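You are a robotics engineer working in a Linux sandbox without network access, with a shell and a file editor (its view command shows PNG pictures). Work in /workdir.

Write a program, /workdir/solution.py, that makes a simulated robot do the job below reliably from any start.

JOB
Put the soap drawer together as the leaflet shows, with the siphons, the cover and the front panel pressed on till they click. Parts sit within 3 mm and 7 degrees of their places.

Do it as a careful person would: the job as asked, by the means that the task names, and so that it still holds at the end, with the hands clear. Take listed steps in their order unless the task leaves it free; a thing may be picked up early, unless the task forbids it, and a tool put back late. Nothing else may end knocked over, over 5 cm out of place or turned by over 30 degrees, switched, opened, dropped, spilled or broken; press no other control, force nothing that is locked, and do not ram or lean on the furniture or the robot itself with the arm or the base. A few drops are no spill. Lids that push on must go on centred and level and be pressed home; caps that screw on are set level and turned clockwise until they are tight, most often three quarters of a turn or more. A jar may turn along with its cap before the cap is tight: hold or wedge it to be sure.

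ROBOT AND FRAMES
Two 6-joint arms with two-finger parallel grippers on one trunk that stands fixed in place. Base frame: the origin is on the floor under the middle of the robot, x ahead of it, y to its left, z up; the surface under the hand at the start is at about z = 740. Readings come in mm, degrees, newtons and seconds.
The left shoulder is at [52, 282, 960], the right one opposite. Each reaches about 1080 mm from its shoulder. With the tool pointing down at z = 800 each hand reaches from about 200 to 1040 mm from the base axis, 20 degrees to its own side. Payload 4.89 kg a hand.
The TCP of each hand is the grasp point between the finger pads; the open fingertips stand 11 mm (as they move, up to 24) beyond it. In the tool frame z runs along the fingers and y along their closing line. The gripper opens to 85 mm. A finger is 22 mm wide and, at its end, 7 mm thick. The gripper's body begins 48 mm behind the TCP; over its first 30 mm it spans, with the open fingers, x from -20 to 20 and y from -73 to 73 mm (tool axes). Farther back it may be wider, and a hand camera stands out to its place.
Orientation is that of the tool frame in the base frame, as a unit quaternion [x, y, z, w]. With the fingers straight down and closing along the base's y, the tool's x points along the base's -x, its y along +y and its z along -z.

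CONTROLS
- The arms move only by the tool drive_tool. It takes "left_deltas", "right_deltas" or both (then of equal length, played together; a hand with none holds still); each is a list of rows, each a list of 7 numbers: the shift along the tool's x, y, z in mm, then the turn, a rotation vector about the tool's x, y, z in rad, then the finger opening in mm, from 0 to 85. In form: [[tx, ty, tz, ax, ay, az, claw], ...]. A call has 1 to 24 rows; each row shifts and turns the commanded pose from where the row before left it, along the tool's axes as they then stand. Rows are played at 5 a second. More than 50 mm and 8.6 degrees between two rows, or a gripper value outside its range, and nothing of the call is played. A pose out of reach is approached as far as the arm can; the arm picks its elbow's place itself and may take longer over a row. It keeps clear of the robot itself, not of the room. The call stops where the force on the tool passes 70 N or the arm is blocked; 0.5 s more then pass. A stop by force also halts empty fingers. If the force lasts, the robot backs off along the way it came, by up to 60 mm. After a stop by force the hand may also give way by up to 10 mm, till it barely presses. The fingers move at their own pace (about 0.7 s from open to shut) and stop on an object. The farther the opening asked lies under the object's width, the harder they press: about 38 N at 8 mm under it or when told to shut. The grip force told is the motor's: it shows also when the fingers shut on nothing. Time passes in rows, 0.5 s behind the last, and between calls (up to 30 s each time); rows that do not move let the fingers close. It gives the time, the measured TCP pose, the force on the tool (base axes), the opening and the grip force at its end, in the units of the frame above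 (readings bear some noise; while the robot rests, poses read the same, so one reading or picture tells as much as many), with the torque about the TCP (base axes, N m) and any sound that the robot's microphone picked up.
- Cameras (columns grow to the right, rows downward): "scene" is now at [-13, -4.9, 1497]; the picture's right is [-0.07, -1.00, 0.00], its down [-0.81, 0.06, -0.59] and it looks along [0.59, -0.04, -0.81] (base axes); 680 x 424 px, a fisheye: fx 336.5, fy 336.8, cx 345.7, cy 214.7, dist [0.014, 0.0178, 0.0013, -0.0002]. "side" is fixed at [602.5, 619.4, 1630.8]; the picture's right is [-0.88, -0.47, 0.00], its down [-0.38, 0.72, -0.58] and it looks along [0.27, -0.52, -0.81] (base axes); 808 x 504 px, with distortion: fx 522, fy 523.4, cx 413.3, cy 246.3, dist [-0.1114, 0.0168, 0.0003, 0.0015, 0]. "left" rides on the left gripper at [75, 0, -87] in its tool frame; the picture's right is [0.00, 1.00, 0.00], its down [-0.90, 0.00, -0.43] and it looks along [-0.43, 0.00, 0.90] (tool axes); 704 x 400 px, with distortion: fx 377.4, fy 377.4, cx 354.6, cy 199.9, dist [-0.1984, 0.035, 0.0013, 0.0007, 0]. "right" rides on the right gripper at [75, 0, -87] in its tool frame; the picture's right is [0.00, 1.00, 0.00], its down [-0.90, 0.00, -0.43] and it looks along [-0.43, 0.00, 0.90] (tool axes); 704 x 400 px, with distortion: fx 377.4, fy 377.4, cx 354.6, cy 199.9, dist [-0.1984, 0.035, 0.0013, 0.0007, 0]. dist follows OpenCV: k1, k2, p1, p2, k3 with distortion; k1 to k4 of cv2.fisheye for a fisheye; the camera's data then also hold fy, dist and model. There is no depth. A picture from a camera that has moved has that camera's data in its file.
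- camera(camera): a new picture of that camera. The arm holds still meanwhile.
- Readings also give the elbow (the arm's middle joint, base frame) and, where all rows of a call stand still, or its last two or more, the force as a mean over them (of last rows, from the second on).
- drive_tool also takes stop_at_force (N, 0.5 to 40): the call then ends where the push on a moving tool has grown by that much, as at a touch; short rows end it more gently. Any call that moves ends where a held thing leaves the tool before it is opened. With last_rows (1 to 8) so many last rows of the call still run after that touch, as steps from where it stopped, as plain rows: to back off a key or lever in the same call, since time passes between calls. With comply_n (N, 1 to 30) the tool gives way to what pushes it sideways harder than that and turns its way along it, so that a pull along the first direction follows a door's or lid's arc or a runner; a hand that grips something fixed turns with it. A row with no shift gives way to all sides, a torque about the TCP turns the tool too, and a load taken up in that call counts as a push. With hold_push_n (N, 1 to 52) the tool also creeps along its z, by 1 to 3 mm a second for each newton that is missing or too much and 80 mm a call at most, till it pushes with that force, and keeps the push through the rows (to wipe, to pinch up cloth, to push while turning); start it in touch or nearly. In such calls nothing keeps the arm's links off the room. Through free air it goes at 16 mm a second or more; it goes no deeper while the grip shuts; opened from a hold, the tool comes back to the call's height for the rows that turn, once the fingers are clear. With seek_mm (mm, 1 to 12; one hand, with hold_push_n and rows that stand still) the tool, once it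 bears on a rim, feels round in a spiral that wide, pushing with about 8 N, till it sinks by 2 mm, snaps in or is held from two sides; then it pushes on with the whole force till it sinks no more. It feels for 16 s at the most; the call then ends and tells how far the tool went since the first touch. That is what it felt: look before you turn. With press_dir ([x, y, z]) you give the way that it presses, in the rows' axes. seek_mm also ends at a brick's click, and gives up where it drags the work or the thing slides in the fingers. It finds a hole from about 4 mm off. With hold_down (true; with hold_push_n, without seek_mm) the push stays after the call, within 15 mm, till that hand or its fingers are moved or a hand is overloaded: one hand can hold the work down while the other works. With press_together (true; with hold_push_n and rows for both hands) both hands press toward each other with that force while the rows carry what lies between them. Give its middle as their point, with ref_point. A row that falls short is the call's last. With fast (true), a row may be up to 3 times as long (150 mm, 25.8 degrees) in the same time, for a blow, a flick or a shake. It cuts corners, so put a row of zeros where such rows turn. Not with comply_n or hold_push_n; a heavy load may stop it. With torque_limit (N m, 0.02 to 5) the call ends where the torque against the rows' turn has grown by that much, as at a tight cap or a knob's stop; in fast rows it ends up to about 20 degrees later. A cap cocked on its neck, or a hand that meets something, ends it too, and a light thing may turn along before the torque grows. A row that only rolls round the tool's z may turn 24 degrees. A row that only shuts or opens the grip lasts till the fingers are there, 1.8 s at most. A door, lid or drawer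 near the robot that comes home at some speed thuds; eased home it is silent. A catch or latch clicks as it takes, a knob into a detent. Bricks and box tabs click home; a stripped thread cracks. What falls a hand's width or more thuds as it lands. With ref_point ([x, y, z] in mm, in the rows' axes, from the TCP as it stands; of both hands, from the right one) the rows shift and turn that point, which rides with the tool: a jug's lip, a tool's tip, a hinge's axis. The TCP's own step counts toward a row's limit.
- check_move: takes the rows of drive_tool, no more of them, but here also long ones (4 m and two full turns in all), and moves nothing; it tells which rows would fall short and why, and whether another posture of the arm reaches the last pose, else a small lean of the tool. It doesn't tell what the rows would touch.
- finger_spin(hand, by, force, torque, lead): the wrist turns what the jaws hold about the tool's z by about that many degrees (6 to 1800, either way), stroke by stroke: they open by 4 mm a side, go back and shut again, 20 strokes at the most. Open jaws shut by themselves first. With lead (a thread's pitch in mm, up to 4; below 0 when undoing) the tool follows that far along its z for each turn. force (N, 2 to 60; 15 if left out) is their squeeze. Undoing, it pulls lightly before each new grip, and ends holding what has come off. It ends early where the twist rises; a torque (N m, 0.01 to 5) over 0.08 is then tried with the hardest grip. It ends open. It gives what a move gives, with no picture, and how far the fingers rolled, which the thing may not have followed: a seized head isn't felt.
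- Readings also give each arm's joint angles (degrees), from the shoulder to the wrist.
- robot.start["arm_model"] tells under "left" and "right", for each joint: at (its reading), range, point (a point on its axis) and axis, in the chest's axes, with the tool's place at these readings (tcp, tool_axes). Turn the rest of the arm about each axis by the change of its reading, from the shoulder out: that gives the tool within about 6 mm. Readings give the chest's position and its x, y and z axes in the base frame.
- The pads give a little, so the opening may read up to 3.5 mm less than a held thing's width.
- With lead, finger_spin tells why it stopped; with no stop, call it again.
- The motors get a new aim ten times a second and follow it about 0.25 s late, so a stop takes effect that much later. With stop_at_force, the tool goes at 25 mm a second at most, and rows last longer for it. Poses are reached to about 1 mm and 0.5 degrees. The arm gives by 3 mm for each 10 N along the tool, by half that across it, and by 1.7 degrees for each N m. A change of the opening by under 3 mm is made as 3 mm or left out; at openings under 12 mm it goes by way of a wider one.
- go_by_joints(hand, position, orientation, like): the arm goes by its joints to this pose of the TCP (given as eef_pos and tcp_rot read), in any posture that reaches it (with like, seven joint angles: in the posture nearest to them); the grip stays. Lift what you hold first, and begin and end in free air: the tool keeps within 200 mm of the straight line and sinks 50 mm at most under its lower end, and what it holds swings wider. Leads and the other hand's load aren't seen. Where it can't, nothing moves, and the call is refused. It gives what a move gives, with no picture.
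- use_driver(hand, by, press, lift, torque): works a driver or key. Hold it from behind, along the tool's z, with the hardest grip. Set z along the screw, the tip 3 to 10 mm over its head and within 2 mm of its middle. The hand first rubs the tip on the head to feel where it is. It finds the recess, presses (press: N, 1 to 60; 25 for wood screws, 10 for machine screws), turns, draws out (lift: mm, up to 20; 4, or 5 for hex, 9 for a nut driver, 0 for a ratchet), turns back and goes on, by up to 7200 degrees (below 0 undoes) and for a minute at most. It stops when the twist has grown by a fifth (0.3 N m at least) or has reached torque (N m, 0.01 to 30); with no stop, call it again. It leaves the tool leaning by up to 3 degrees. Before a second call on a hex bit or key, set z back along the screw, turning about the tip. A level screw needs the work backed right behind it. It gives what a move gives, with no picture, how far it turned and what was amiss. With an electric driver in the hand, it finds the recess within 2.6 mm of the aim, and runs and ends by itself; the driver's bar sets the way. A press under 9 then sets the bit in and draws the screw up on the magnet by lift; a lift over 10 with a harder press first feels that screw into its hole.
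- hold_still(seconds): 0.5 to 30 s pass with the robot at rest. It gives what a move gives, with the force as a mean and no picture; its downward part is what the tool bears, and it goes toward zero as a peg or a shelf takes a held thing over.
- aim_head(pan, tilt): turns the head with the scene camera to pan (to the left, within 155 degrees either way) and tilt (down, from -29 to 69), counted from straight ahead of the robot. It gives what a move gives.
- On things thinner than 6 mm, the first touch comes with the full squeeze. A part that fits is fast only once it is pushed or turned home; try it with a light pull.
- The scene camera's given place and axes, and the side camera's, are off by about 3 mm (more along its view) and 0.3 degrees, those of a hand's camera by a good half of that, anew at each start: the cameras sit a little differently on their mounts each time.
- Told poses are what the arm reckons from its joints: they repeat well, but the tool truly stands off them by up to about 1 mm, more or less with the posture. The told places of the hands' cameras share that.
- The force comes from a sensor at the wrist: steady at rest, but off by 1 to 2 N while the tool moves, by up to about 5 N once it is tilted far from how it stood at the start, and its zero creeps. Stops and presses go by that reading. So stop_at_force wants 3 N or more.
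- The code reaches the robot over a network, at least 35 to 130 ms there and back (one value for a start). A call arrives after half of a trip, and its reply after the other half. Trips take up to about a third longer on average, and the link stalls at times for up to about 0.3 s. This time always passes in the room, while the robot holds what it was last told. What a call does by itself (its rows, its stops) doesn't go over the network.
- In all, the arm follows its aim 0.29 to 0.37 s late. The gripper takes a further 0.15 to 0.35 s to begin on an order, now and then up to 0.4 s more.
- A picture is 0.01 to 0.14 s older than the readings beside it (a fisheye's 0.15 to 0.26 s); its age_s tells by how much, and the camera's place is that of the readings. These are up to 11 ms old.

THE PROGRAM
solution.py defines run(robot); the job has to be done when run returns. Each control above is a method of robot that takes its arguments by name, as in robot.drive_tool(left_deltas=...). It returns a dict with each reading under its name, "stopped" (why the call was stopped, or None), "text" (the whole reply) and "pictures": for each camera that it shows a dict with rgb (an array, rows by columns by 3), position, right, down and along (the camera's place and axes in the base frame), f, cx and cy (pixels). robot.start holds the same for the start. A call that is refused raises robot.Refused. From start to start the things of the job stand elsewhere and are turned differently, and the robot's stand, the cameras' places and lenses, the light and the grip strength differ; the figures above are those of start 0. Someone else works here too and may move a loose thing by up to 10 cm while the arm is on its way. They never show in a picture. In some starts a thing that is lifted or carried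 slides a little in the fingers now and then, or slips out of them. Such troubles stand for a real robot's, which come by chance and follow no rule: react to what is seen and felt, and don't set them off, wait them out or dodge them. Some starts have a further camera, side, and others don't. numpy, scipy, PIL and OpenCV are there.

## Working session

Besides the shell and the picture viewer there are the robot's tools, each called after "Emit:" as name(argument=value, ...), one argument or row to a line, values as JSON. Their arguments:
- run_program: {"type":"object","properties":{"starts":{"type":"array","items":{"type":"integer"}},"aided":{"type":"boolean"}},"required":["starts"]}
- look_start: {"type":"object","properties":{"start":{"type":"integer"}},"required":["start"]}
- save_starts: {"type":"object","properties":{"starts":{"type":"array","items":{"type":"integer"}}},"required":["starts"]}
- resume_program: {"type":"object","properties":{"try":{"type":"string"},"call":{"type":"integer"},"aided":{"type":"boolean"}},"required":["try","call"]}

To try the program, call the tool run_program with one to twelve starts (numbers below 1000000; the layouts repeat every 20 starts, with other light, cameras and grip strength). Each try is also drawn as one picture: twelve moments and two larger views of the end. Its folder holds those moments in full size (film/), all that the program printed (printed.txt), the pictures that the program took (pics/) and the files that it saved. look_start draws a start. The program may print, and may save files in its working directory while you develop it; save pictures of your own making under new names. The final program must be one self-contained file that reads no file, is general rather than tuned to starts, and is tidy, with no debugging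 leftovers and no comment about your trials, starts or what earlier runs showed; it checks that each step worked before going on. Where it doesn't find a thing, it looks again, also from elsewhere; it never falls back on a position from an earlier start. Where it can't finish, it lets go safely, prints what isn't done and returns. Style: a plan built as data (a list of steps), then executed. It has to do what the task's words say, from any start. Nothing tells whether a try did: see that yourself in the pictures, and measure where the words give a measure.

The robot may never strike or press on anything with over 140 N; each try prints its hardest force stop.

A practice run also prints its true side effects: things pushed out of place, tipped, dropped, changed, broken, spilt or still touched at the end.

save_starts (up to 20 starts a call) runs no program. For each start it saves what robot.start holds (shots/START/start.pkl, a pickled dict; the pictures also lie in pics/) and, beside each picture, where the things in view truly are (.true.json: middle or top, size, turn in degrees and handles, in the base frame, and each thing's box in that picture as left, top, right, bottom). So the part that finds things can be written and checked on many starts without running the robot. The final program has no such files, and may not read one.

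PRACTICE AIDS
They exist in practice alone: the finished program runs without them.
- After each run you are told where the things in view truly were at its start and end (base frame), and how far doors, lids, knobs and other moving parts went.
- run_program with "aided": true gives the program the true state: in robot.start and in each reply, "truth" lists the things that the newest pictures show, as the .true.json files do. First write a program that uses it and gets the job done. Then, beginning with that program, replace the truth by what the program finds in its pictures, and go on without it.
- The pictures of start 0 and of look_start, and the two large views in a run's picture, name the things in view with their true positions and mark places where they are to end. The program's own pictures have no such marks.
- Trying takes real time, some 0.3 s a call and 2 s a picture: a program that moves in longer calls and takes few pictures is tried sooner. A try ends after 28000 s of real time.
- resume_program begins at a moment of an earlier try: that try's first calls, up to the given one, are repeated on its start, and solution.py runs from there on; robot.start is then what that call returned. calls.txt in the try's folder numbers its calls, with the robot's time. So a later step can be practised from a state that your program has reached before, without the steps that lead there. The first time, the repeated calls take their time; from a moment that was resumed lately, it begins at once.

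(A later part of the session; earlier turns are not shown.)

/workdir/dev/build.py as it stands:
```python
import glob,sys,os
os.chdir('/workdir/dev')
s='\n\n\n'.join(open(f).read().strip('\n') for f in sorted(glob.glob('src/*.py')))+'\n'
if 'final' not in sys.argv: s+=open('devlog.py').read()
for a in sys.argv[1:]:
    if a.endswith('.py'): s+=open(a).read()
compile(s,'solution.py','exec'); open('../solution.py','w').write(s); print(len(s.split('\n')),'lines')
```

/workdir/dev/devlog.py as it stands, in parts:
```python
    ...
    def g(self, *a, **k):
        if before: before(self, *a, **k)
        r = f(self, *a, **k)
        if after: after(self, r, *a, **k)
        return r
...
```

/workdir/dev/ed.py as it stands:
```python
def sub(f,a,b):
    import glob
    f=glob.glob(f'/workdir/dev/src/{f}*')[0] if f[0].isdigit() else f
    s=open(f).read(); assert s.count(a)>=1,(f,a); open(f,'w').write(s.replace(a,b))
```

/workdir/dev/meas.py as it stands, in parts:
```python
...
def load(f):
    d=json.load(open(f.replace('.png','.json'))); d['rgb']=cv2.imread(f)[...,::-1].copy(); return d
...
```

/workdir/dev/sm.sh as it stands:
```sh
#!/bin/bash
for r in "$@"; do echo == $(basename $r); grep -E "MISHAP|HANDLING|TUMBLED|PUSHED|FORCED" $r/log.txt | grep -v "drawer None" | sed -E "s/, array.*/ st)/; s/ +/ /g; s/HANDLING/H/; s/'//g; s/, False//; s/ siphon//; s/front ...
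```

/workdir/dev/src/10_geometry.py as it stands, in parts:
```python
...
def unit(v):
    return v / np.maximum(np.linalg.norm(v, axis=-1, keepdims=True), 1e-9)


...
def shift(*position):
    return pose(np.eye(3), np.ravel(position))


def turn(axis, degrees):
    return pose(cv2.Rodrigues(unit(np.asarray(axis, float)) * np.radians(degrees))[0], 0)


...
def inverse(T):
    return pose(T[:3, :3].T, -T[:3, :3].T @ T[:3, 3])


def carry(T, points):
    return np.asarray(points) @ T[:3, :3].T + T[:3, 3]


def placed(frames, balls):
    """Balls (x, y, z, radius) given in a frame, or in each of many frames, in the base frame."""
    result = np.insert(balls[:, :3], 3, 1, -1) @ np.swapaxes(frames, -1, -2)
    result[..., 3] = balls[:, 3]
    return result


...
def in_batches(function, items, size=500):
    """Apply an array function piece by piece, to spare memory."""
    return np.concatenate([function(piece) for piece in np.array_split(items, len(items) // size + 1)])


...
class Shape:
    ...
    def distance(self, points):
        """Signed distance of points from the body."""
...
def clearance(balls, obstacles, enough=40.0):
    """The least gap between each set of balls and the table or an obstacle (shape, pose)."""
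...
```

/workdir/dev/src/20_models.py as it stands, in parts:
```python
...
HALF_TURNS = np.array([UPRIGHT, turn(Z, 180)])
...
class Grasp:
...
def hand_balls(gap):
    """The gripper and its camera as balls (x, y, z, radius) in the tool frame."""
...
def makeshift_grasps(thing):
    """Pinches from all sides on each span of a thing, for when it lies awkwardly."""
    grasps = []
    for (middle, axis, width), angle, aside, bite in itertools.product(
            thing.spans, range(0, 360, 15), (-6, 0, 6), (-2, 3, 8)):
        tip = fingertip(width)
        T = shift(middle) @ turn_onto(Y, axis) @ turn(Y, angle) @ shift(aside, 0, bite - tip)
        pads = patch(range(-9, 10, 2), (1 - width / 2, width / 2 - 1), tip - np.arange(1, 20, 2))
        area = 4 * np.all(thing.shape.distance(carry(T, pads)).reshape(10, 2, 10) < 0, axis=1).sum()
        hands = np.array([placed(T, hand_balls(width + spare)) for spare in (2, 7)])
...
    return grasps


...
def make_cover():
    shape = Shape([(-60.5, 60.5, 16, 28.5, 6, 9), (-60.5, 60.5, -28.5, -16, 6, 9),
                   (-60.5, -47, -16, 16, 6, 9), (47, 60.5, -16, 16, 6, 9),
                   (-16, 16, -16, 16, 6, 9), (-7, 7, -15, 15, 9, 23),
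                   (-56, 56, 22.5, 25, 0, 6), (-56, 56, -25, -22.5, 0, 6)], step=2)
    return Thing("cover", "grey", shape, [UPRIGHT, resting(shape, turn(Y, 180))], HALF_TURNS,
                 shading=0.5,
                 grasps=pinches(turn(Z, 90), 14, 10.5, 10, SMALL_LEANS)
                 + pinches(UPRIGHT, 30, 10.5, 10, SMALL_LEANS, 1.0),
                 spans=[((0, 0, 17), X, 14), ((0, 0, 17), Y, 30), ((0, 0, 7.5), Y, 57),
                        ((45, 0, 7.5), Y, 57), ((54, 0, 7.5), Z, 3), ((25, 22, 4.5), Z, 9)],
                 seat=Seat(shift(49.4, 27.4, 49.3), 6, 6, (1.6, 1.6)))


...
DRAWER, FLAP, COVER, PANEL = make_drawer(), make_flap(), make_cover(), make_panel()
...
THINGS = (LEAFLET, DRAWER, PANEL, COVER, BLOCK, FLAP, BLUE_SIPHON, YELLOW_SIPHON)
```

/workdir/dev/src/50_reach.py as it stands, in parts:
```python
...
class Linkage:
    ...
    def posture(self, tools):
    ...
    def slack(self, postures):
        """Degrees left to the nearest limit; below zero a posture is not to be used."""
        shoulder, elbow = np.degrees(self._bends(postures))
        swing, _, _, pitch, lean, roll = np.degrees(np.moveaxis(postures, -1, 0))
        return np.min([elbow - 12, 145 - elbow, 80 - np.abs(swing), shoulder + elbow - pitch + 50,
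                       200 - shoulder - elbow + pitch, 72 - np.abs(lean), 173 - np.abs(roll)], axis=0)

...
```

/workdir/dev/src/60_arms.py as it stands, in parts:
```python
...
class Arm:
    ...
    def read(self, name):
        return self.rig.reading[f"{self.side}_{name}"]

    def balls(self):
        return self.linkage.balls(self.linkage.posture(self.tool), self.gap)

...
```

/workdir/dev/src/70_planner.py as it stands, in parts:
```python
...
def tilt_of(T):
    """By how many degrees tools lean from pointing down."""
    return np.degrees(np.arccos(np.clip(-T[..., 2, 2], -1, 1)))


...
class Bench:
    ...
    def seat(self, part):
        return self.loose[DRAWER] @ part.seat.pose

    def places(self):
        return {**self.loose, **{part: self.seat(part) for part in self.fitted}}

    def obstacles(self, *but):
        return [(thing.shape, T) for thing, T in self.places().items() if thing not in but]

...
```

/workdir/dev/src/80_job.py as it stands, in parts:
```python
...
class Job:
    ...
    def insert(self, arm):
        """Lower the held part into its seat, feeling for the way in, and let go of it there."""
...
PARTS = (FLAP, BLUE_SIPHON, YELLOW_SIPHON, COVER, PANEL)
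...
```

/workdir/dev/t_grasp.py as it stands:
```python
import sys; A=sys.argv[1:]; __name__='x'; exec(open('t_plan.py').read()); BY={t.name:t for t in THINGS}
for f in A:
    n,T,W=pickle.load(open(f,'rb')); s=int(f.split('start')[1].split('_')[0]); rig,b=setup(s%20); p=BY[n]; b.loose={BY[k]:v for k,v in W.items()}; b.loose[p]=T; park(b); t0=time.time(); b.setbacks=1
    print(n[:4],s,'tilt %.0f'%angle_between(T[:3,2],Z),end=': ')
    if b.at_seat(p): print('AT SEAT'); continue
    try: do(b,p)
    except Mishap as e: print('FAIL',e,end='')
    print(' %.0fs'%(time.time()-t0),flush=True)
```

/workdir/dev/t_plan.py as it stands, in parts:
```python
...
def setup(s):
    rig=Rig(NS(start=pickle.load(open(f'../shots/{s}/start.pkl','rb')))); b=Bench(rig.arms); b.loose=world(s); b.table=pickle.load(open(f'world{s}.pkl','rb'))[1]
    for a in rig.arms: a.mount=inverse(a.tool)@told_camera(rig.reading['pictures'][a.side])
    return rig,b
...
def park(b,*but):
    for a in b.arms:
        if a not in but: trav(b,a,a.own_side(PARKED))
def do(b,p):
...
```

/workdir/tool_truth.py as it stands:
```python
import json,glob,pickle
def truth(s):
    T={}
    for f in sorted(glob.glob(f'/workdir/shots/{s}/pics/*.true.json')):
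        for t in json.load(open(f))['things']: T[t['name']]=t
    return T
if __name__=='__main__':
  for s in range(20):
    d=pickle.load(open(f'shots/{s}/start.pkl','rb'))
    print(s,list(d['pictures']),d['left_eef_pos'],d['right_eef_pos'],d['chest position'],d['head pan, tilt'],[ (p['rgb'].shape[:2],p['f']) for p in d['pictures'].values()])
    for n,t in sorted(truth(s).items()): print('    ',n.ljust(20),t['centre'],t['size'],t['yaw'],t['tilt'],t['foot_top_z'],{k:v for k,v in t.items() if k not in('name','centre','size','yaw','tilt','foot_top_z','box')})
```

```bash
cd /workdir/dev; export OMP_NUM_THREADS=1 OPENBLAS_NUM_THREADS=1; cat > t_room.py <<'E'
import sys; A=sys.argv[1:]; __name__='x'; exec(open('t_plan.py').read()); BY={t.name:t for t in THINGS}
from collections import Counter
for f in A:
    n,T,W=pickle.load(open(f,'rb')); p=BY[n]; D=W['drawer']; L=inverse(D)@T; s=int(f.split('start')[1].split('_')[0]); rig,b=setup(s%20); b.loose={BY[k]:v for k,v in W.items()}; b.loose[p]=T
    G=makeshift_grasps(p); print(n,s,'in drawer',carry(L,p.shape.middle).round(),L[:3,2].round(2),dict(Counter(g.width for g in G)))
    tools=((T@p.twins)[:,None]@np.array([g.pose for g in G])).reshape(-1,4,4); w=np.tile([g.width for g in G],len(p.twins)); c=np.tile([g.cost for g in G],len(p.twins))
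    roll=np.degrees(np.abs(tools[:,2,1])); ok=(tilt_of(tools)<68)
    for wd in set(w):
        k=np.flatnonzero(ok&(w==wd))
        if not len(k): continue
        r=in_batches(lambda t:clearance(placed(t,hand_balls(wd+7)),b.obstacles(p)),tools[k]); j=k[r.argmax()]
        if r.max()>-4: print(' w',wd,'room %.1f'%r.max(),'tilt %.0f roll %.0f cost %.1f'%(tilt_of(tools[j]),roll[j],c[j]),'| roll<35: %.1f'%r[roll[k]<35].max(initial=-99),[('%.0f'%a.linkage.slack(a.linkage.posture(tools[j])),'%.0f'%clearance(a.linkage.balls(a.linkage.posture(tools[j]),wd+7),b.obstacles(p))) for a in b.arms])
E
python3 t_room.py /tmp/tum_019_start59_2.pkl /tmp/tum_014_start22_2.pkl /tmp/tum_015_start27_2.pkl
```

```text
yellow siphon 59 in drawer [92. 25. 29.] [-0.15 -0.77  0.62] {14: 102, 32: 288, 17.6: 274, 46: 432}
 w 32.0 room -3.2 tilt 9 roll 4 cost 12.3 | roll<35: -3.2 [('-3', '-3'), ('4', '-3')]
 w 17.6 room -4.0 tilt 59 roll 19 cost 6.3 | roll<35: -4.0 [('-21', '-4'), ('-12', '-4')]
 w 14.0 room -2.0 tilt 22 roll 4 cost 14.0 | roll<35: -2.0 [('-2', '-2'), ('-12', '-2')]
 w 46.0 room -3.1 tilt 43 roll 36 cost 8.0 | roll<35: -99.0 [('13', '-3'), ('31', '-3')]
cover 22 in drawer [64. 96. 13.] [-0.2  -0.08 -0.98] {14: 84, 30: 84, 57: 644, 3: 122, 9: 248}
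 w 57 room 2.9 tilt 27 roll 3 cost 8.2 | roll<35: 2.9 [('-12', '3'), ('-12', '3')]
cover 27 in drawer [ 43. -35.  21.] [ 0.   -0.72 -0.7 ] {14: 84, 30: 84, 57: 644, 3: 122, 9: 248}
 w 3 room -3.7 tilt 59 roll 40 cost 7.3 | roll<35: -99.0 [('29', '-4'), ('-12', '-4')]
 w 9 room -3.5 tilt 59 roll 40 cost 6.9 | roll<35: -99.0 [('27', '-4'), ('-12', '-4')]
```

```bash
cd /workdir/dev; export OMP_NUM_THREADS=1 OPENBLAS_NUM_THREADS=1; python3 - <<'E'
from ed import sub
sub('20','''        room = (thing.shape.distance(hands[..., :3]) - hands[..., 3]).min(1)
        if area >= 20 and np.all(room > (-0.6, 1.5)):
            grasps += [Grasp(T @ flip, width, 3 + 200 / area + abs(aside) / 6, 7.0)
                       for flip in HALF_TURNS]
''','''        room_shut, room_open = (thing.shape.distance(hands[..., :3]) - hands[..., 3]).min(1)
        if area >= 20 and room_shut > -0.6:
            cost = 3 + 200 / area + abs(aside) / 6 + 8 * max(2 - room_open, 0)
            grasps += [Grasp(T @ flip, width, cost, 7.0) for flip in HALF_TURNS]
''')
sub('20','''                        ((45, 0, 7.5), Y, 57), ((54, 0, 7.5), Z, 3), ((25, 22, 4.5), Z, 9)],
''','''                        ((45, 0, 7.5), Y, 57), ((54, 0, 7.5), Z, 3), ((25, 22, 4.5), Z, 9),
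                        ((0, 0, 7.5), X, 32), ((53.75, 0, 7.5), X, 13.5), ((31, 22.25, 7), Y, 12.5)],
''')
E
timeout 300 python3 t_grasp.py /tmp/tum_019_start59_2.pkl /tmp/tum_014_start22_2.pkl /tmp/tum_015_start27_2.pkl /tmp/tum_015_start21_2.pkl
cat > t_rand.py <<'E'
import sys; A=sys.argv[1:]; __name__='x'; exec(open('t_plan.py').read())
for seed in range(int(A[0]),int(A[1])):
    rng=np.random.default_rng(seed); s=rng.integers(20); n=(0,1,2,3,4,0,2)[seed%7]; p=PARTS[n]; rig,b=setup(s); park(b); b.setbacks=1
    for q in PARTS[:n]: del b.loose[q]; b.fitted.append(q)
    start=b.loose.pop(p)[:3,3]; k=rng.choice([0,0,0,3] if p is FLAP else [0,1,1,1,2,3] if n<3 else [0,1] if n==3 else [0,3,4]); inside=n<3 and rng.random()<.4
    gap=lambda T:clearance(np.insert(carry(T,p.shape.points)+.5*Z,3,0,1),b.obstacles())
    for _ in range(5000):
        at=carry(b.loose[DRAWER],rng.uniform((-110,-56,3.5),(110,56,3.5))) if inside else np.append((start+rng.random()*(b.seat(p)[:3,3]-start))[:2]+rng.normal(0,50,2),740)
        T=shift(at)@turn(Z,rng.uniform(0,360))@p.rests[k]
        if gap(T)>.2: break
    way=unit((b.loose[DRAWER][:3,3]-at+rng.normal(0,60,3))*[1,1,0])
    for _ in range(40):
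        if gap(shift(way)@T)>.2: T=shift(way)@T
    b.loose[p]=T; print(seed,s,p.name[:4],k,'in' if inside else '',(inverse(b.loose[DRAWER])@T)[:2,3].round().astype(int),end=' ')
    try: do(b,p)
    except Mishap as e: print('FAIL',str(e)[:22],end=''); pickle.dump((p.name,T,{t.name:v for t,v in b.places().items() if t is not p}),open(f'/tmp/rnd_start{s}_{seed}.pkl','wb'))
    print(flush=True)
E
(python3 t_rand.py 0 49 > /tmp/r1.txt 2>&1 & python3 t_rand.py 49 98 > /tmp/r2.txt 2>&1; wait) ; grep -hE "FAIL|Error" /tmp/r[12].txt; cat /tmp/r[12].txt | wc -l
```

```text
yell 59 tilt 51: l14*/30/25:72 l14/0/0:2  25s
cove 22 tilt 168: l12*/120/48:84 TIP60  5s
cove 27 tilt 134: r32*/135/1:82 TIP75  4s
cove 21 tilt 178: r14*/135/47:84 TIP75  7s
2 16 yell 1 in [-88 -16] FAIL there is no way to tak
6 8 yell 1 in [-90 -29] FAIL there is no way to tak
36 7 blue 1 in [-29  10] FAIL there is no way to tak
43 10 blue 1 in [41 -8] FAIL there is no way to tak
56 7 flap 0 in [-77 -52] FAIL there is no way to tak
83 14 yell 1 in [-91 -29] FAIL there is no way to tak
86 19 yell 1 in [-91 -37] FAIL there is no way to tak
92 8 blue 1 in [-55  21] FAIL there is no way to tak
95 8 fron 3  [  23 -138] FAIL there is no way to tak
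98
```

```bash
cd /workdir/dev; export OMP_NUM_THREADS=1 OPENBLAS_NUM_THREADS=1; python3 build.py e6.py; (python3 t_plan.py 0 1 2 3 4 5 6 7 8 9 > /tmp/p1.txt 2>&1 & python3 t_plan.py 10 11 12 13 14 15 16 17 18 19 > /tmp/p2.txt 2>&1; wait); cat /tmp/p[12].txt | grep -E "FAIL|TIP|\*|DR|Error" | cut -c1-200; cat /tmp/p[12].txt | wc -l
```

```text
1834 lines
20
```

Emit:
run_program(
  starts=[52,56,57,58,59,61,62,63],
  aided=true,
)

```text
start 52: the program ran to its end; ended at 1209 s after 563 calls; force stops 0; side effects: none; picture: runs/020_start52/film.png
truly, at the start (base frame, mm): soap drawer middle [644.0, 10.0, 767.0], turned -27.0 degrees; liquid flap middle [756.0, 197.0, 771.0], turned -88.0 degrees; softener siphon middle [662.0, 174.0, 755.0], turned -64.0 degrees; bleach siphon middle [643.0, 389.0, 754.0], turned 10.0 degrees; siphon cover middle [676.0, -287.0, 751.0], turned -94.0 degrees; drawer front panel middle [604.0, -198.0, 776.0], turned 174.0 degrees; slotted block middle [756.0, 197.0, 749.0], turned -88.0 degrees
truly, at the end (base frame, mm): soap drawer middle [650.0, 15.0, 767.0], turned -25.0 degrees; liquid flap middle [608.0, 5.0, 769.0], turned -25.0 degrees; softener siphon middle [676.0, 33.0, 770.0], turned 56.0 degrees; bleach siphon middle [730.0, 8.0, 770.0], turned 90.0 degrees; siphon cover middle [703.0, 21.0, 801.0], turned 155.0 degrees; drawer front panel middle [758.0, -34.0, 776.0], turned -25.0 degrees
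slide the flap down between its ribs: the flap has slipped out of the fingers
slide the flap down between its ribs: the fingers met something on their way to the flap
press the blue siphon onto its post: the blue siphon has slipped out of the fingers
press the yellow siphon onto its post: the yellow siphon has slipped out of the fingers
press the cover on over the siphons: the cover has slipped out of the fingers
press the cover on over the siphons: the cover is not where it was
press the cover on over the siphons: the cover is not where it was
press the front panel down its rail: the front panel has slipped out of the fingers
The soap drawer is put together.

start 56: the program ran to its end; ended at 629 s after 297 calls; force stops 0; side effects: none; picture: runs/020_start56/film.png
truly, at the start (base frame, mm): soap drawer middle [709.0, -15.0, 767.0], turned 114.0 degrees; liquid flap middle [866.0, 144.0, 771.0], turned -96.0 degrees; softener siphon middle [640.0, 166.0, 763.0], turned -97.0 degrees; bleach siphon middle [824.0, 260.0, 763.0], turned -82.0 degrees; siphon cover middle [873.0, -279.0, 751.0], turned 10.0 degrees; drawer front panel middle [604.0, -231.0, 752.0], turned -56.0 degrees; slotted block middle [866.0, 144.0, 749.0], turned -96.0 degrees; soap drawer leaflet middle [1036.0, 24.0, 873.0], turned -88.0 degrees
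truly, at the end (base frame, mm): soap drawer middle [707.0, -15.0, 767.0], turned 114.0 degrees; liquid flap middle [746.0, -35.0, 769.0], turned -66.0 degrees; softener siphon middle [676.0, -11.0, 770.0], turned -108.0 degrees; bleach siphon middle [652.0, 43.0, 770.0], turned -47.0 degrees; siphon cover middle [664.0, 16.0, 801.0], turned 114.0 degrees; drawer front panel middle [659.0, 93.0, 776.0], turned 114.0 degrees
press the yellow siphon onto its post: the yellow siphon has slipped out of the fingers
press the cover on over the siphons: the cover is not where it was
press the cover on over the siphons: the cover has slipped out of the fingers
The soap drawer is put together.

start 57: the program ran to its end; ended at 1002 s after 485 calls; force stops 0; side effects: none; picture: runs/020_start57/film.png
truly, at the start (base frame, mm): soap drawer middle [853.0, 94.0, 767.0], turned -93.0 degrees; liquid flap middle [903.0, 311.0, 771.0], turned -109.0 degrees; softener siphon middle [764.0, 300.0, 755.0], turned -154.0 degrees; bleach siphon middle [698.0, 447.0, 754.0], turned 37.0 degrees; siphon cover middle [835.0, -163.0, 751.0], turned -108.0 degrees; drawer front panel middle [697.0, -78.0, 752.0], turned -30.0 degrees; slotted block middle [903.0, 311.0, 749.0], turned -109.0 degrees
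truly, at the end (base frame, mm): soap drawer middle [852.0, 92.0, 767.0], turned -94.0 degrees; liquid flap middle [827.0, 128.0, 769.0], turned 86.0 degrees; softener siphon middle [878.0, 75.0, 770.0], turned -15.0 degrees; bleach siphon middle [874.0, 16.0, 770.0], turned -178.0 degrees; siphon cover middle [877.0, 45.0, 801.0], turned -94.0 degrees; drawer front panel middle [845.0, -26.0, 776.0], turned -93.0 degrees
slide the flap down between its ribs: the flap has slipped out of the fingers
slide the flap down between its ribs: the flap is not where it was
press the blue siphon onto its post: the blue siphon has slipped out of the fingers
press the yellow siphon onto its post: the yellow siphon has slipped out of the fingers
press the front panel down its rail: the front panel has slipped out of the fingers
press the front panel down its rail: the front panel has slipped out of the fingers
The soap drawer is put together.

start 58: the program ran to its end; ended at 940 s after 422 calls; force stops 0; side effects: none; picture: runs/020_start58/film.png
truly, at the start (base frame, mm): soap drawer middle [717.0, 24.0, 767.0], turned -100.0 degrees; liquid flap middle [889.0, 255.0, 771.0], turned -113.0 degrees; softener siphon middle [764.0, 213.0, 763.0], turned -74.0 degrees; bleach siphon middle [639.0, 202.0, 763.0], turned -82.0 degrees; siphon cover middle [813.0, -277.0, 751.0], turned -72.0 degrees; drawer front panel middle [678.0, -251.0, 752.0], turned -16.0 degrees
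truly, at the end (base frame, mm): soap drawer middle [718.0, 24.0, 767.0], turned -99.0 degrees; liquid flap middle [697.0, 62.0, 769.0], turned -99.0 degrees; softener siphon middle [742.0, 4.0, 770.0], turned 104.0 degrees; bleach siphon middle [732.0, -55.0, 770.0], turned 175.0 degrees; siphon cover middle [738.0, -25.0, 801.0], turned -99.0 degrees; drawer front panel middle [699.0, -93.0, 776.0], turned -99.0 degrees
slide the flap down between its ribs: the flap has slipped out of the fingers
press the blue siphon onto its post: the blue siphon has slipped out of the fingers
press the yellow siphon onto its post: the yellow siphon has slipped out of the fingers
press the cover on over the siphons: the cover has slipped out of the fingers
press the front panel down its rail: the front panel has been moved
press the front panel down its rail: the front panel has slipped out of the fingers
The soap drawer is put together.

start 59: the program ran to its end; ended at 880 s after 421 calls; force stops 0; side effects: none; picture: runs/020_start59/film.png
truly, at the start (base frame, mm): soap drawer middle [789.0, 152.0, 767.0], turned 96.0 degrees; liquid flap middle [807.0, 337.0, 771.0], turned -91.0 degrees; softener siphon middle [658.0, 273.0, 763.0], turned -112.0 degrees; bleach siphon middle [599.0, 449.0, 754.0], turned -46.0 degrees; siphon cover middle [768.0, -107.0, 751.0], turned 8.0 degrees; drawer front panel middle [578.0, 41.0, 752.0], turned 155.0 degrees; slotted block middle [807.0, 337.0, 749.0], turned -91.0 degrees
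truly, at the end (base frame, mm): soap drawer middle [787.0, 151.0, 767.0], turned 96.0 degrees; liquid flap middle [817.0, 120.0, 769.0], turned -84.0 degrees; softener siphon middle [759.0, 164.0, 770.0], turned -25.0 degrees; bleach siphon middle [753.0, 223.0, 770.0], turned -104.0 degrees; siphon cover middle [756.0, 193.0, 801.0], turned 96.0 degrees; drawer front panel middle [776.0, 269.0, 776.0], turned 96.0 degrees
slide the flap down between its ribs: the flap has slipped out of the fingers
press the blue siphon onto its post: the blue siphon has been moved
press the yellow siphon onto its post: the yellow siphon has slipped out of the fingers
press the cover on over the siphons: the cover has slipped out of the fingers
press the front panel down its rail: the front panel has slipped out of the fingers
The soap drawer is put together.

start 61: the program ran to its end; ended at 1090 s after 531 calls; force stops 0; side effects: none; picture: runs/020_start61/film.png
truly, at the start (base frame, mm): soap drawer middle [765.0, -34.0, 767.0], turned 151.0 degrees; liquid flap middle [900.0, 162.0, 771.0], turned -98.0 degrees; softener siphon middle [733.0, 126.0, 755.0], turned 149.0 degrees; bleach siphon middle [881.0, 246.0, 754.0], turned 151.0 degrees; siphon cover middle [828.0, -387.0, 751.0], turned -61.0 degrees; drawer front panel middle [714.0, -345.0, 776.0], turned -164.0 degrees
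truly, at the end (base frame, mm): soap drawer middle [771.0, -30.0, 767.0], turned 151.0 degrees; liquid flap middle [814.0, -23.0, 769.0], turned -29.0 degrees; softener siphon middle [743.0, -45.0, 770.0], turned 143.0 degrees; bleach siphon middle [692.0, -17.0, 770.0], turned 53.0 degrees; siphon cover middle [718.0, -31.0, 801.0], turned -29.0 degrees; drawer front panel middle [667.0, 28.0, 776.0], turned 151.0 degrees
slide the flap down between its ribs: the flap has slipped out of the fingers
press the blue siphon onto its post: the blue siphon has slipped out of the fingers
press the yellow siphon onto its post: the yellow siphon has slipped out of the fingers
press the cover on over the siphons: the cover has slipped out of the fingers
press the cover on over the siphons: the cover does not go in
press the front panel down its rail: the front panel has slipped out of the fingers
The soap drawer is put together.

start 62: the program ran to its end; ended at 1163 s after 511 calls; force stops 0; side effects: none; picture: runs/020_start62/film.png
truly, at the start (base frame, mm): soap drawer middle [831.0, -125.0, 767.0], turned -72.0 degrees; liquid flap middle [880.0, 132.0, 771.0], turned -80.0 degrees; softener siphon middle [731.0, 52.0, 755.0], turned -79.0 degrees; bleach siphon middle [711.0, 149.0, 754.0], turned -9.0 degrees; siphon cover middle [944.0, -455.0, 751.0], turned -75.0 degrees; drawer front panel middle [786.0, -382.0, 776.0], turned 140.0 degrees; slotted block middle [880.0, 132.0, 749.0], turned -80.0 degrees
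truly, at the end (base frame, mm): soap drawer middle [833.0, -127.0, 767.0], turned -72.0 degrees; liquid flap middle [796.0, -104.0, 769.0], turned 108.0 degrees; softener siphon middle [863.0, -134.0, 770.0], turned 76.0 degrees; bleach siphon middle [882.0, -190.0, 770.0], turned 149.0 degrees; siphon cover middle [873.0, -162.0, 801.0], turned -72.0 degrees; drawer front panel middle [870.0, -239.0, 776.0], turned -71.0 degrees
slide the flap down between its ribs: the flap has slipped out of the fingers
slide the flap down between its ribs: the flap is not where it was
press the blue siphon onto its post: the blue siphon has slipped out of the fingers
press the yellow siphon onto its post: the yellow siphon has slipped out of the fingers
press the yellow siphon onto its post: the yellow siphon is not where it was
press the cover on over the siphons: the cover has slipped out of the fingers
press the front panel down its rail: the front panel has slipped out of the fingers
The soap drawer is put together.

start 63: the program ran to its end; ended at 1153 s after 510 calls; force stops 0; side effects: none; picture: runs/020_start63/film.png
truly, at the start (base frame, mm): soap drawer middle [643.0, -23.0, 767.0], turned -90.0 degrees; liquid flap middle [798.0, 196.0, 771.0], turned -60.0 degrees; softener siphon middle [769.0, 43.0, 755.0], turned 16.0 degrees; bleach siphon middle [788.0, 99.0, 754.0], turned -9.0 degrees; siphon cover middle [800.0, -237.0, 751.0], turned -42.0 degrees; drawer front panel middle [578.0, -289.0, 776.0], turned -164.0 degrees; slotted block middle [798.0, 196.0, 749.0], turned -60.0 degrees
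truly, at the end (base frame, mm): soap drawer middle [643.0, -22.0, 767.0], turned -90.0 degrees; liquid flap middle [615.0, 11.0, 769.0], turned -90.0 degrees; softener siphon middle [670.0, -38.0, 770.0], turned -150.0 degrees; bleach siphon middle [670.0, -97.0, 770.0], turned -111.0 degrees; siphon cover middle [670.0, -67.0, 801.0], turned -89.0 degrees; drawer front panel middle [644.0, -141.0, 776.0], turned -89.0 degrees
slide the flap down between its ribs: the flap has slipped out of the fingers
press the blue siphon onto its post: the blue siphon has slipped out of the fingers
press the yellow siphon onto its post: the yellow siphon has slipped out of the fingers
press the yellow siphon onto its post: the yellow siphon has slipped out of the fingers
press the yellow siphon onto its post: the yellow siphon is not where it was
press the cover on over the siphons: the cover has slipped out of the fingers
press the front panel down its rail: the front panel has slipped out of the fingers
press the front panel down its rail: the front panel has shifted in the fingers
The soap drawer is put together.
```

```bash
cd /workdir/dev; cp -r src /tmp/src_020; bash sm.sh ../runs/020_start52 | sed -n '3,4p;7,9p'; bash sm.sh ../runs/020_start61 | grep cover; bash sm.sh ../runs/020_start62 | grep -E "flap|yellow"; bash sm.sh ../runs/020_start63 | grep -E "yellow|panel"; grep -h "TUMBLED" ../runs/020*/log.txt | grep -oE "u0\.[0-9]+" | sort | head -6 | xargs
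```

```text
  M#26 the flap slipped| T#54 u0.82/0.79 tilt 83 err 2 true 83|(r24/39:27.9)|
  M#63 the fingers met something on their way to the flap| T#93 u0.78/0.70 tilt 83 err 2 true 83|(r24/39:28.1)|PUSHED flap True|(l20.4/120:22.5 st)|(l14/45:9.2 st)|(r14/0:1.8)|DROP 0.51|
  M#335 the cover slipped| T#365 u0.77/0.72 tilt 180 err 2 true 180|(r13.5*/135:84.4 st)|
  M#383 the cover is not where it was| T#413 u0.83/0.81 tilt 179 err 2 true 180|(r57*/135:82.0 st)|
  M#429 the cover is not where it was| T#459 u0.85/0.80 tilt 0 err 3 true 0|(r14/8:1.6)|(l23.6/0:2.2)|DROP 0.81|
  M#286 the cover slipped| T#315 u0.83/0.78 tilt 1 err 3 true 0|(r14/0:0.9)|
  M#364 the cover does not go in| T#398 u0.78/0.67 tilt 0 err 3 true 0|(r14/0:0.9)|(r23.6/0:2.2)|DROP 0.55|
  M#26 the flap slipped| T#55 u0.70/0.67 tilt 161 err 1 true 159|(r50*/150:107.2 st)|
  M#73 the flap is not where it was| T#103 u0.78/0.66 tilt 82 err 2 true 83|(l24/39:28.2)|PUSHED flap True|(l14/45:9.3 st)|(r14/0:1.8)|DROP 0.68|
  M#256 the yellow slipped| T#287 u0.94/0.92 tilt 0 err 2 true 0|(r14/8:3.1)|
  M#292 the yellow is not where it was| T#322 u0.90/0.86 tilt 75 err 2 true 76|(r17.6*/60:30.6 st)|(r14/52:10.0 st)|(r14/0:2.2)|(r14/0:1.0)|DROP 0.68|
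  M#158 the yellow slipped| T#189 u0.92/0.85 tilt 0 err 2 true 0|(l14/0:1.9)|
  M#202 the yellow slipped| T#231 u0.93/0.88 tilt 0 err 2 true 0|(l14/0:2.0)|
  M#234 the yellow is not where it was| T#264 u0.90/0.82 tilt 75 err 3 true 76|(r14/45:9.5 st)|(l14/0:2.0)|(r14/0:0.8)|DROP 0.45|
  M#381 the panel slipped| T#409 u0.95/0.94 tilt 90 err 1 true 90|(l72/90:20.2 st)|(r23.6/45:10.5 st)|
  M#440 the panel has shifted in the fingers| T#475 u0.93/0.88 tilt 90 err 0 true 90|(r23.6/45:11.7 st)|(r23.6/0:2.6)|
u0.63 u0.68 u0.70 u0.77 u0.78 u0.78
```

```bash
cd /workdir; ls; wc -l dev/src/*; cat dev/build.py
```

```text
dev
pics
runs
shots
solution.py
start0
tool_truth.py
v
  196 dev/src/10_geometry.py
  205 dev/src/20_models.py
  205 dev/src/30_view.py
  266 dev/src/40_search.py
   76 dev/src/50_reach.py
  143 dev/src/60_arms.py
  302 dev/src/70_planner.py
  332 dev/src/80_job.py
 1725 total
import glob,sys,os
os.chdir('/workdir/dev')
s='\n\n\n'.join(open(f).read().strip('\n') for f in sorted(glob.glob('src/*.py')))+'\n'
if 'final' not in sys.argv: s+=open('devlog.py').read()
for a in sys.argv[1:]:
    if a.endswith('.py'): s+=open(a).read()
compile(s,'solution.py','exec'); open('../solution.py','w').write(s); print(len(s.split('\n')),'lines')
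```

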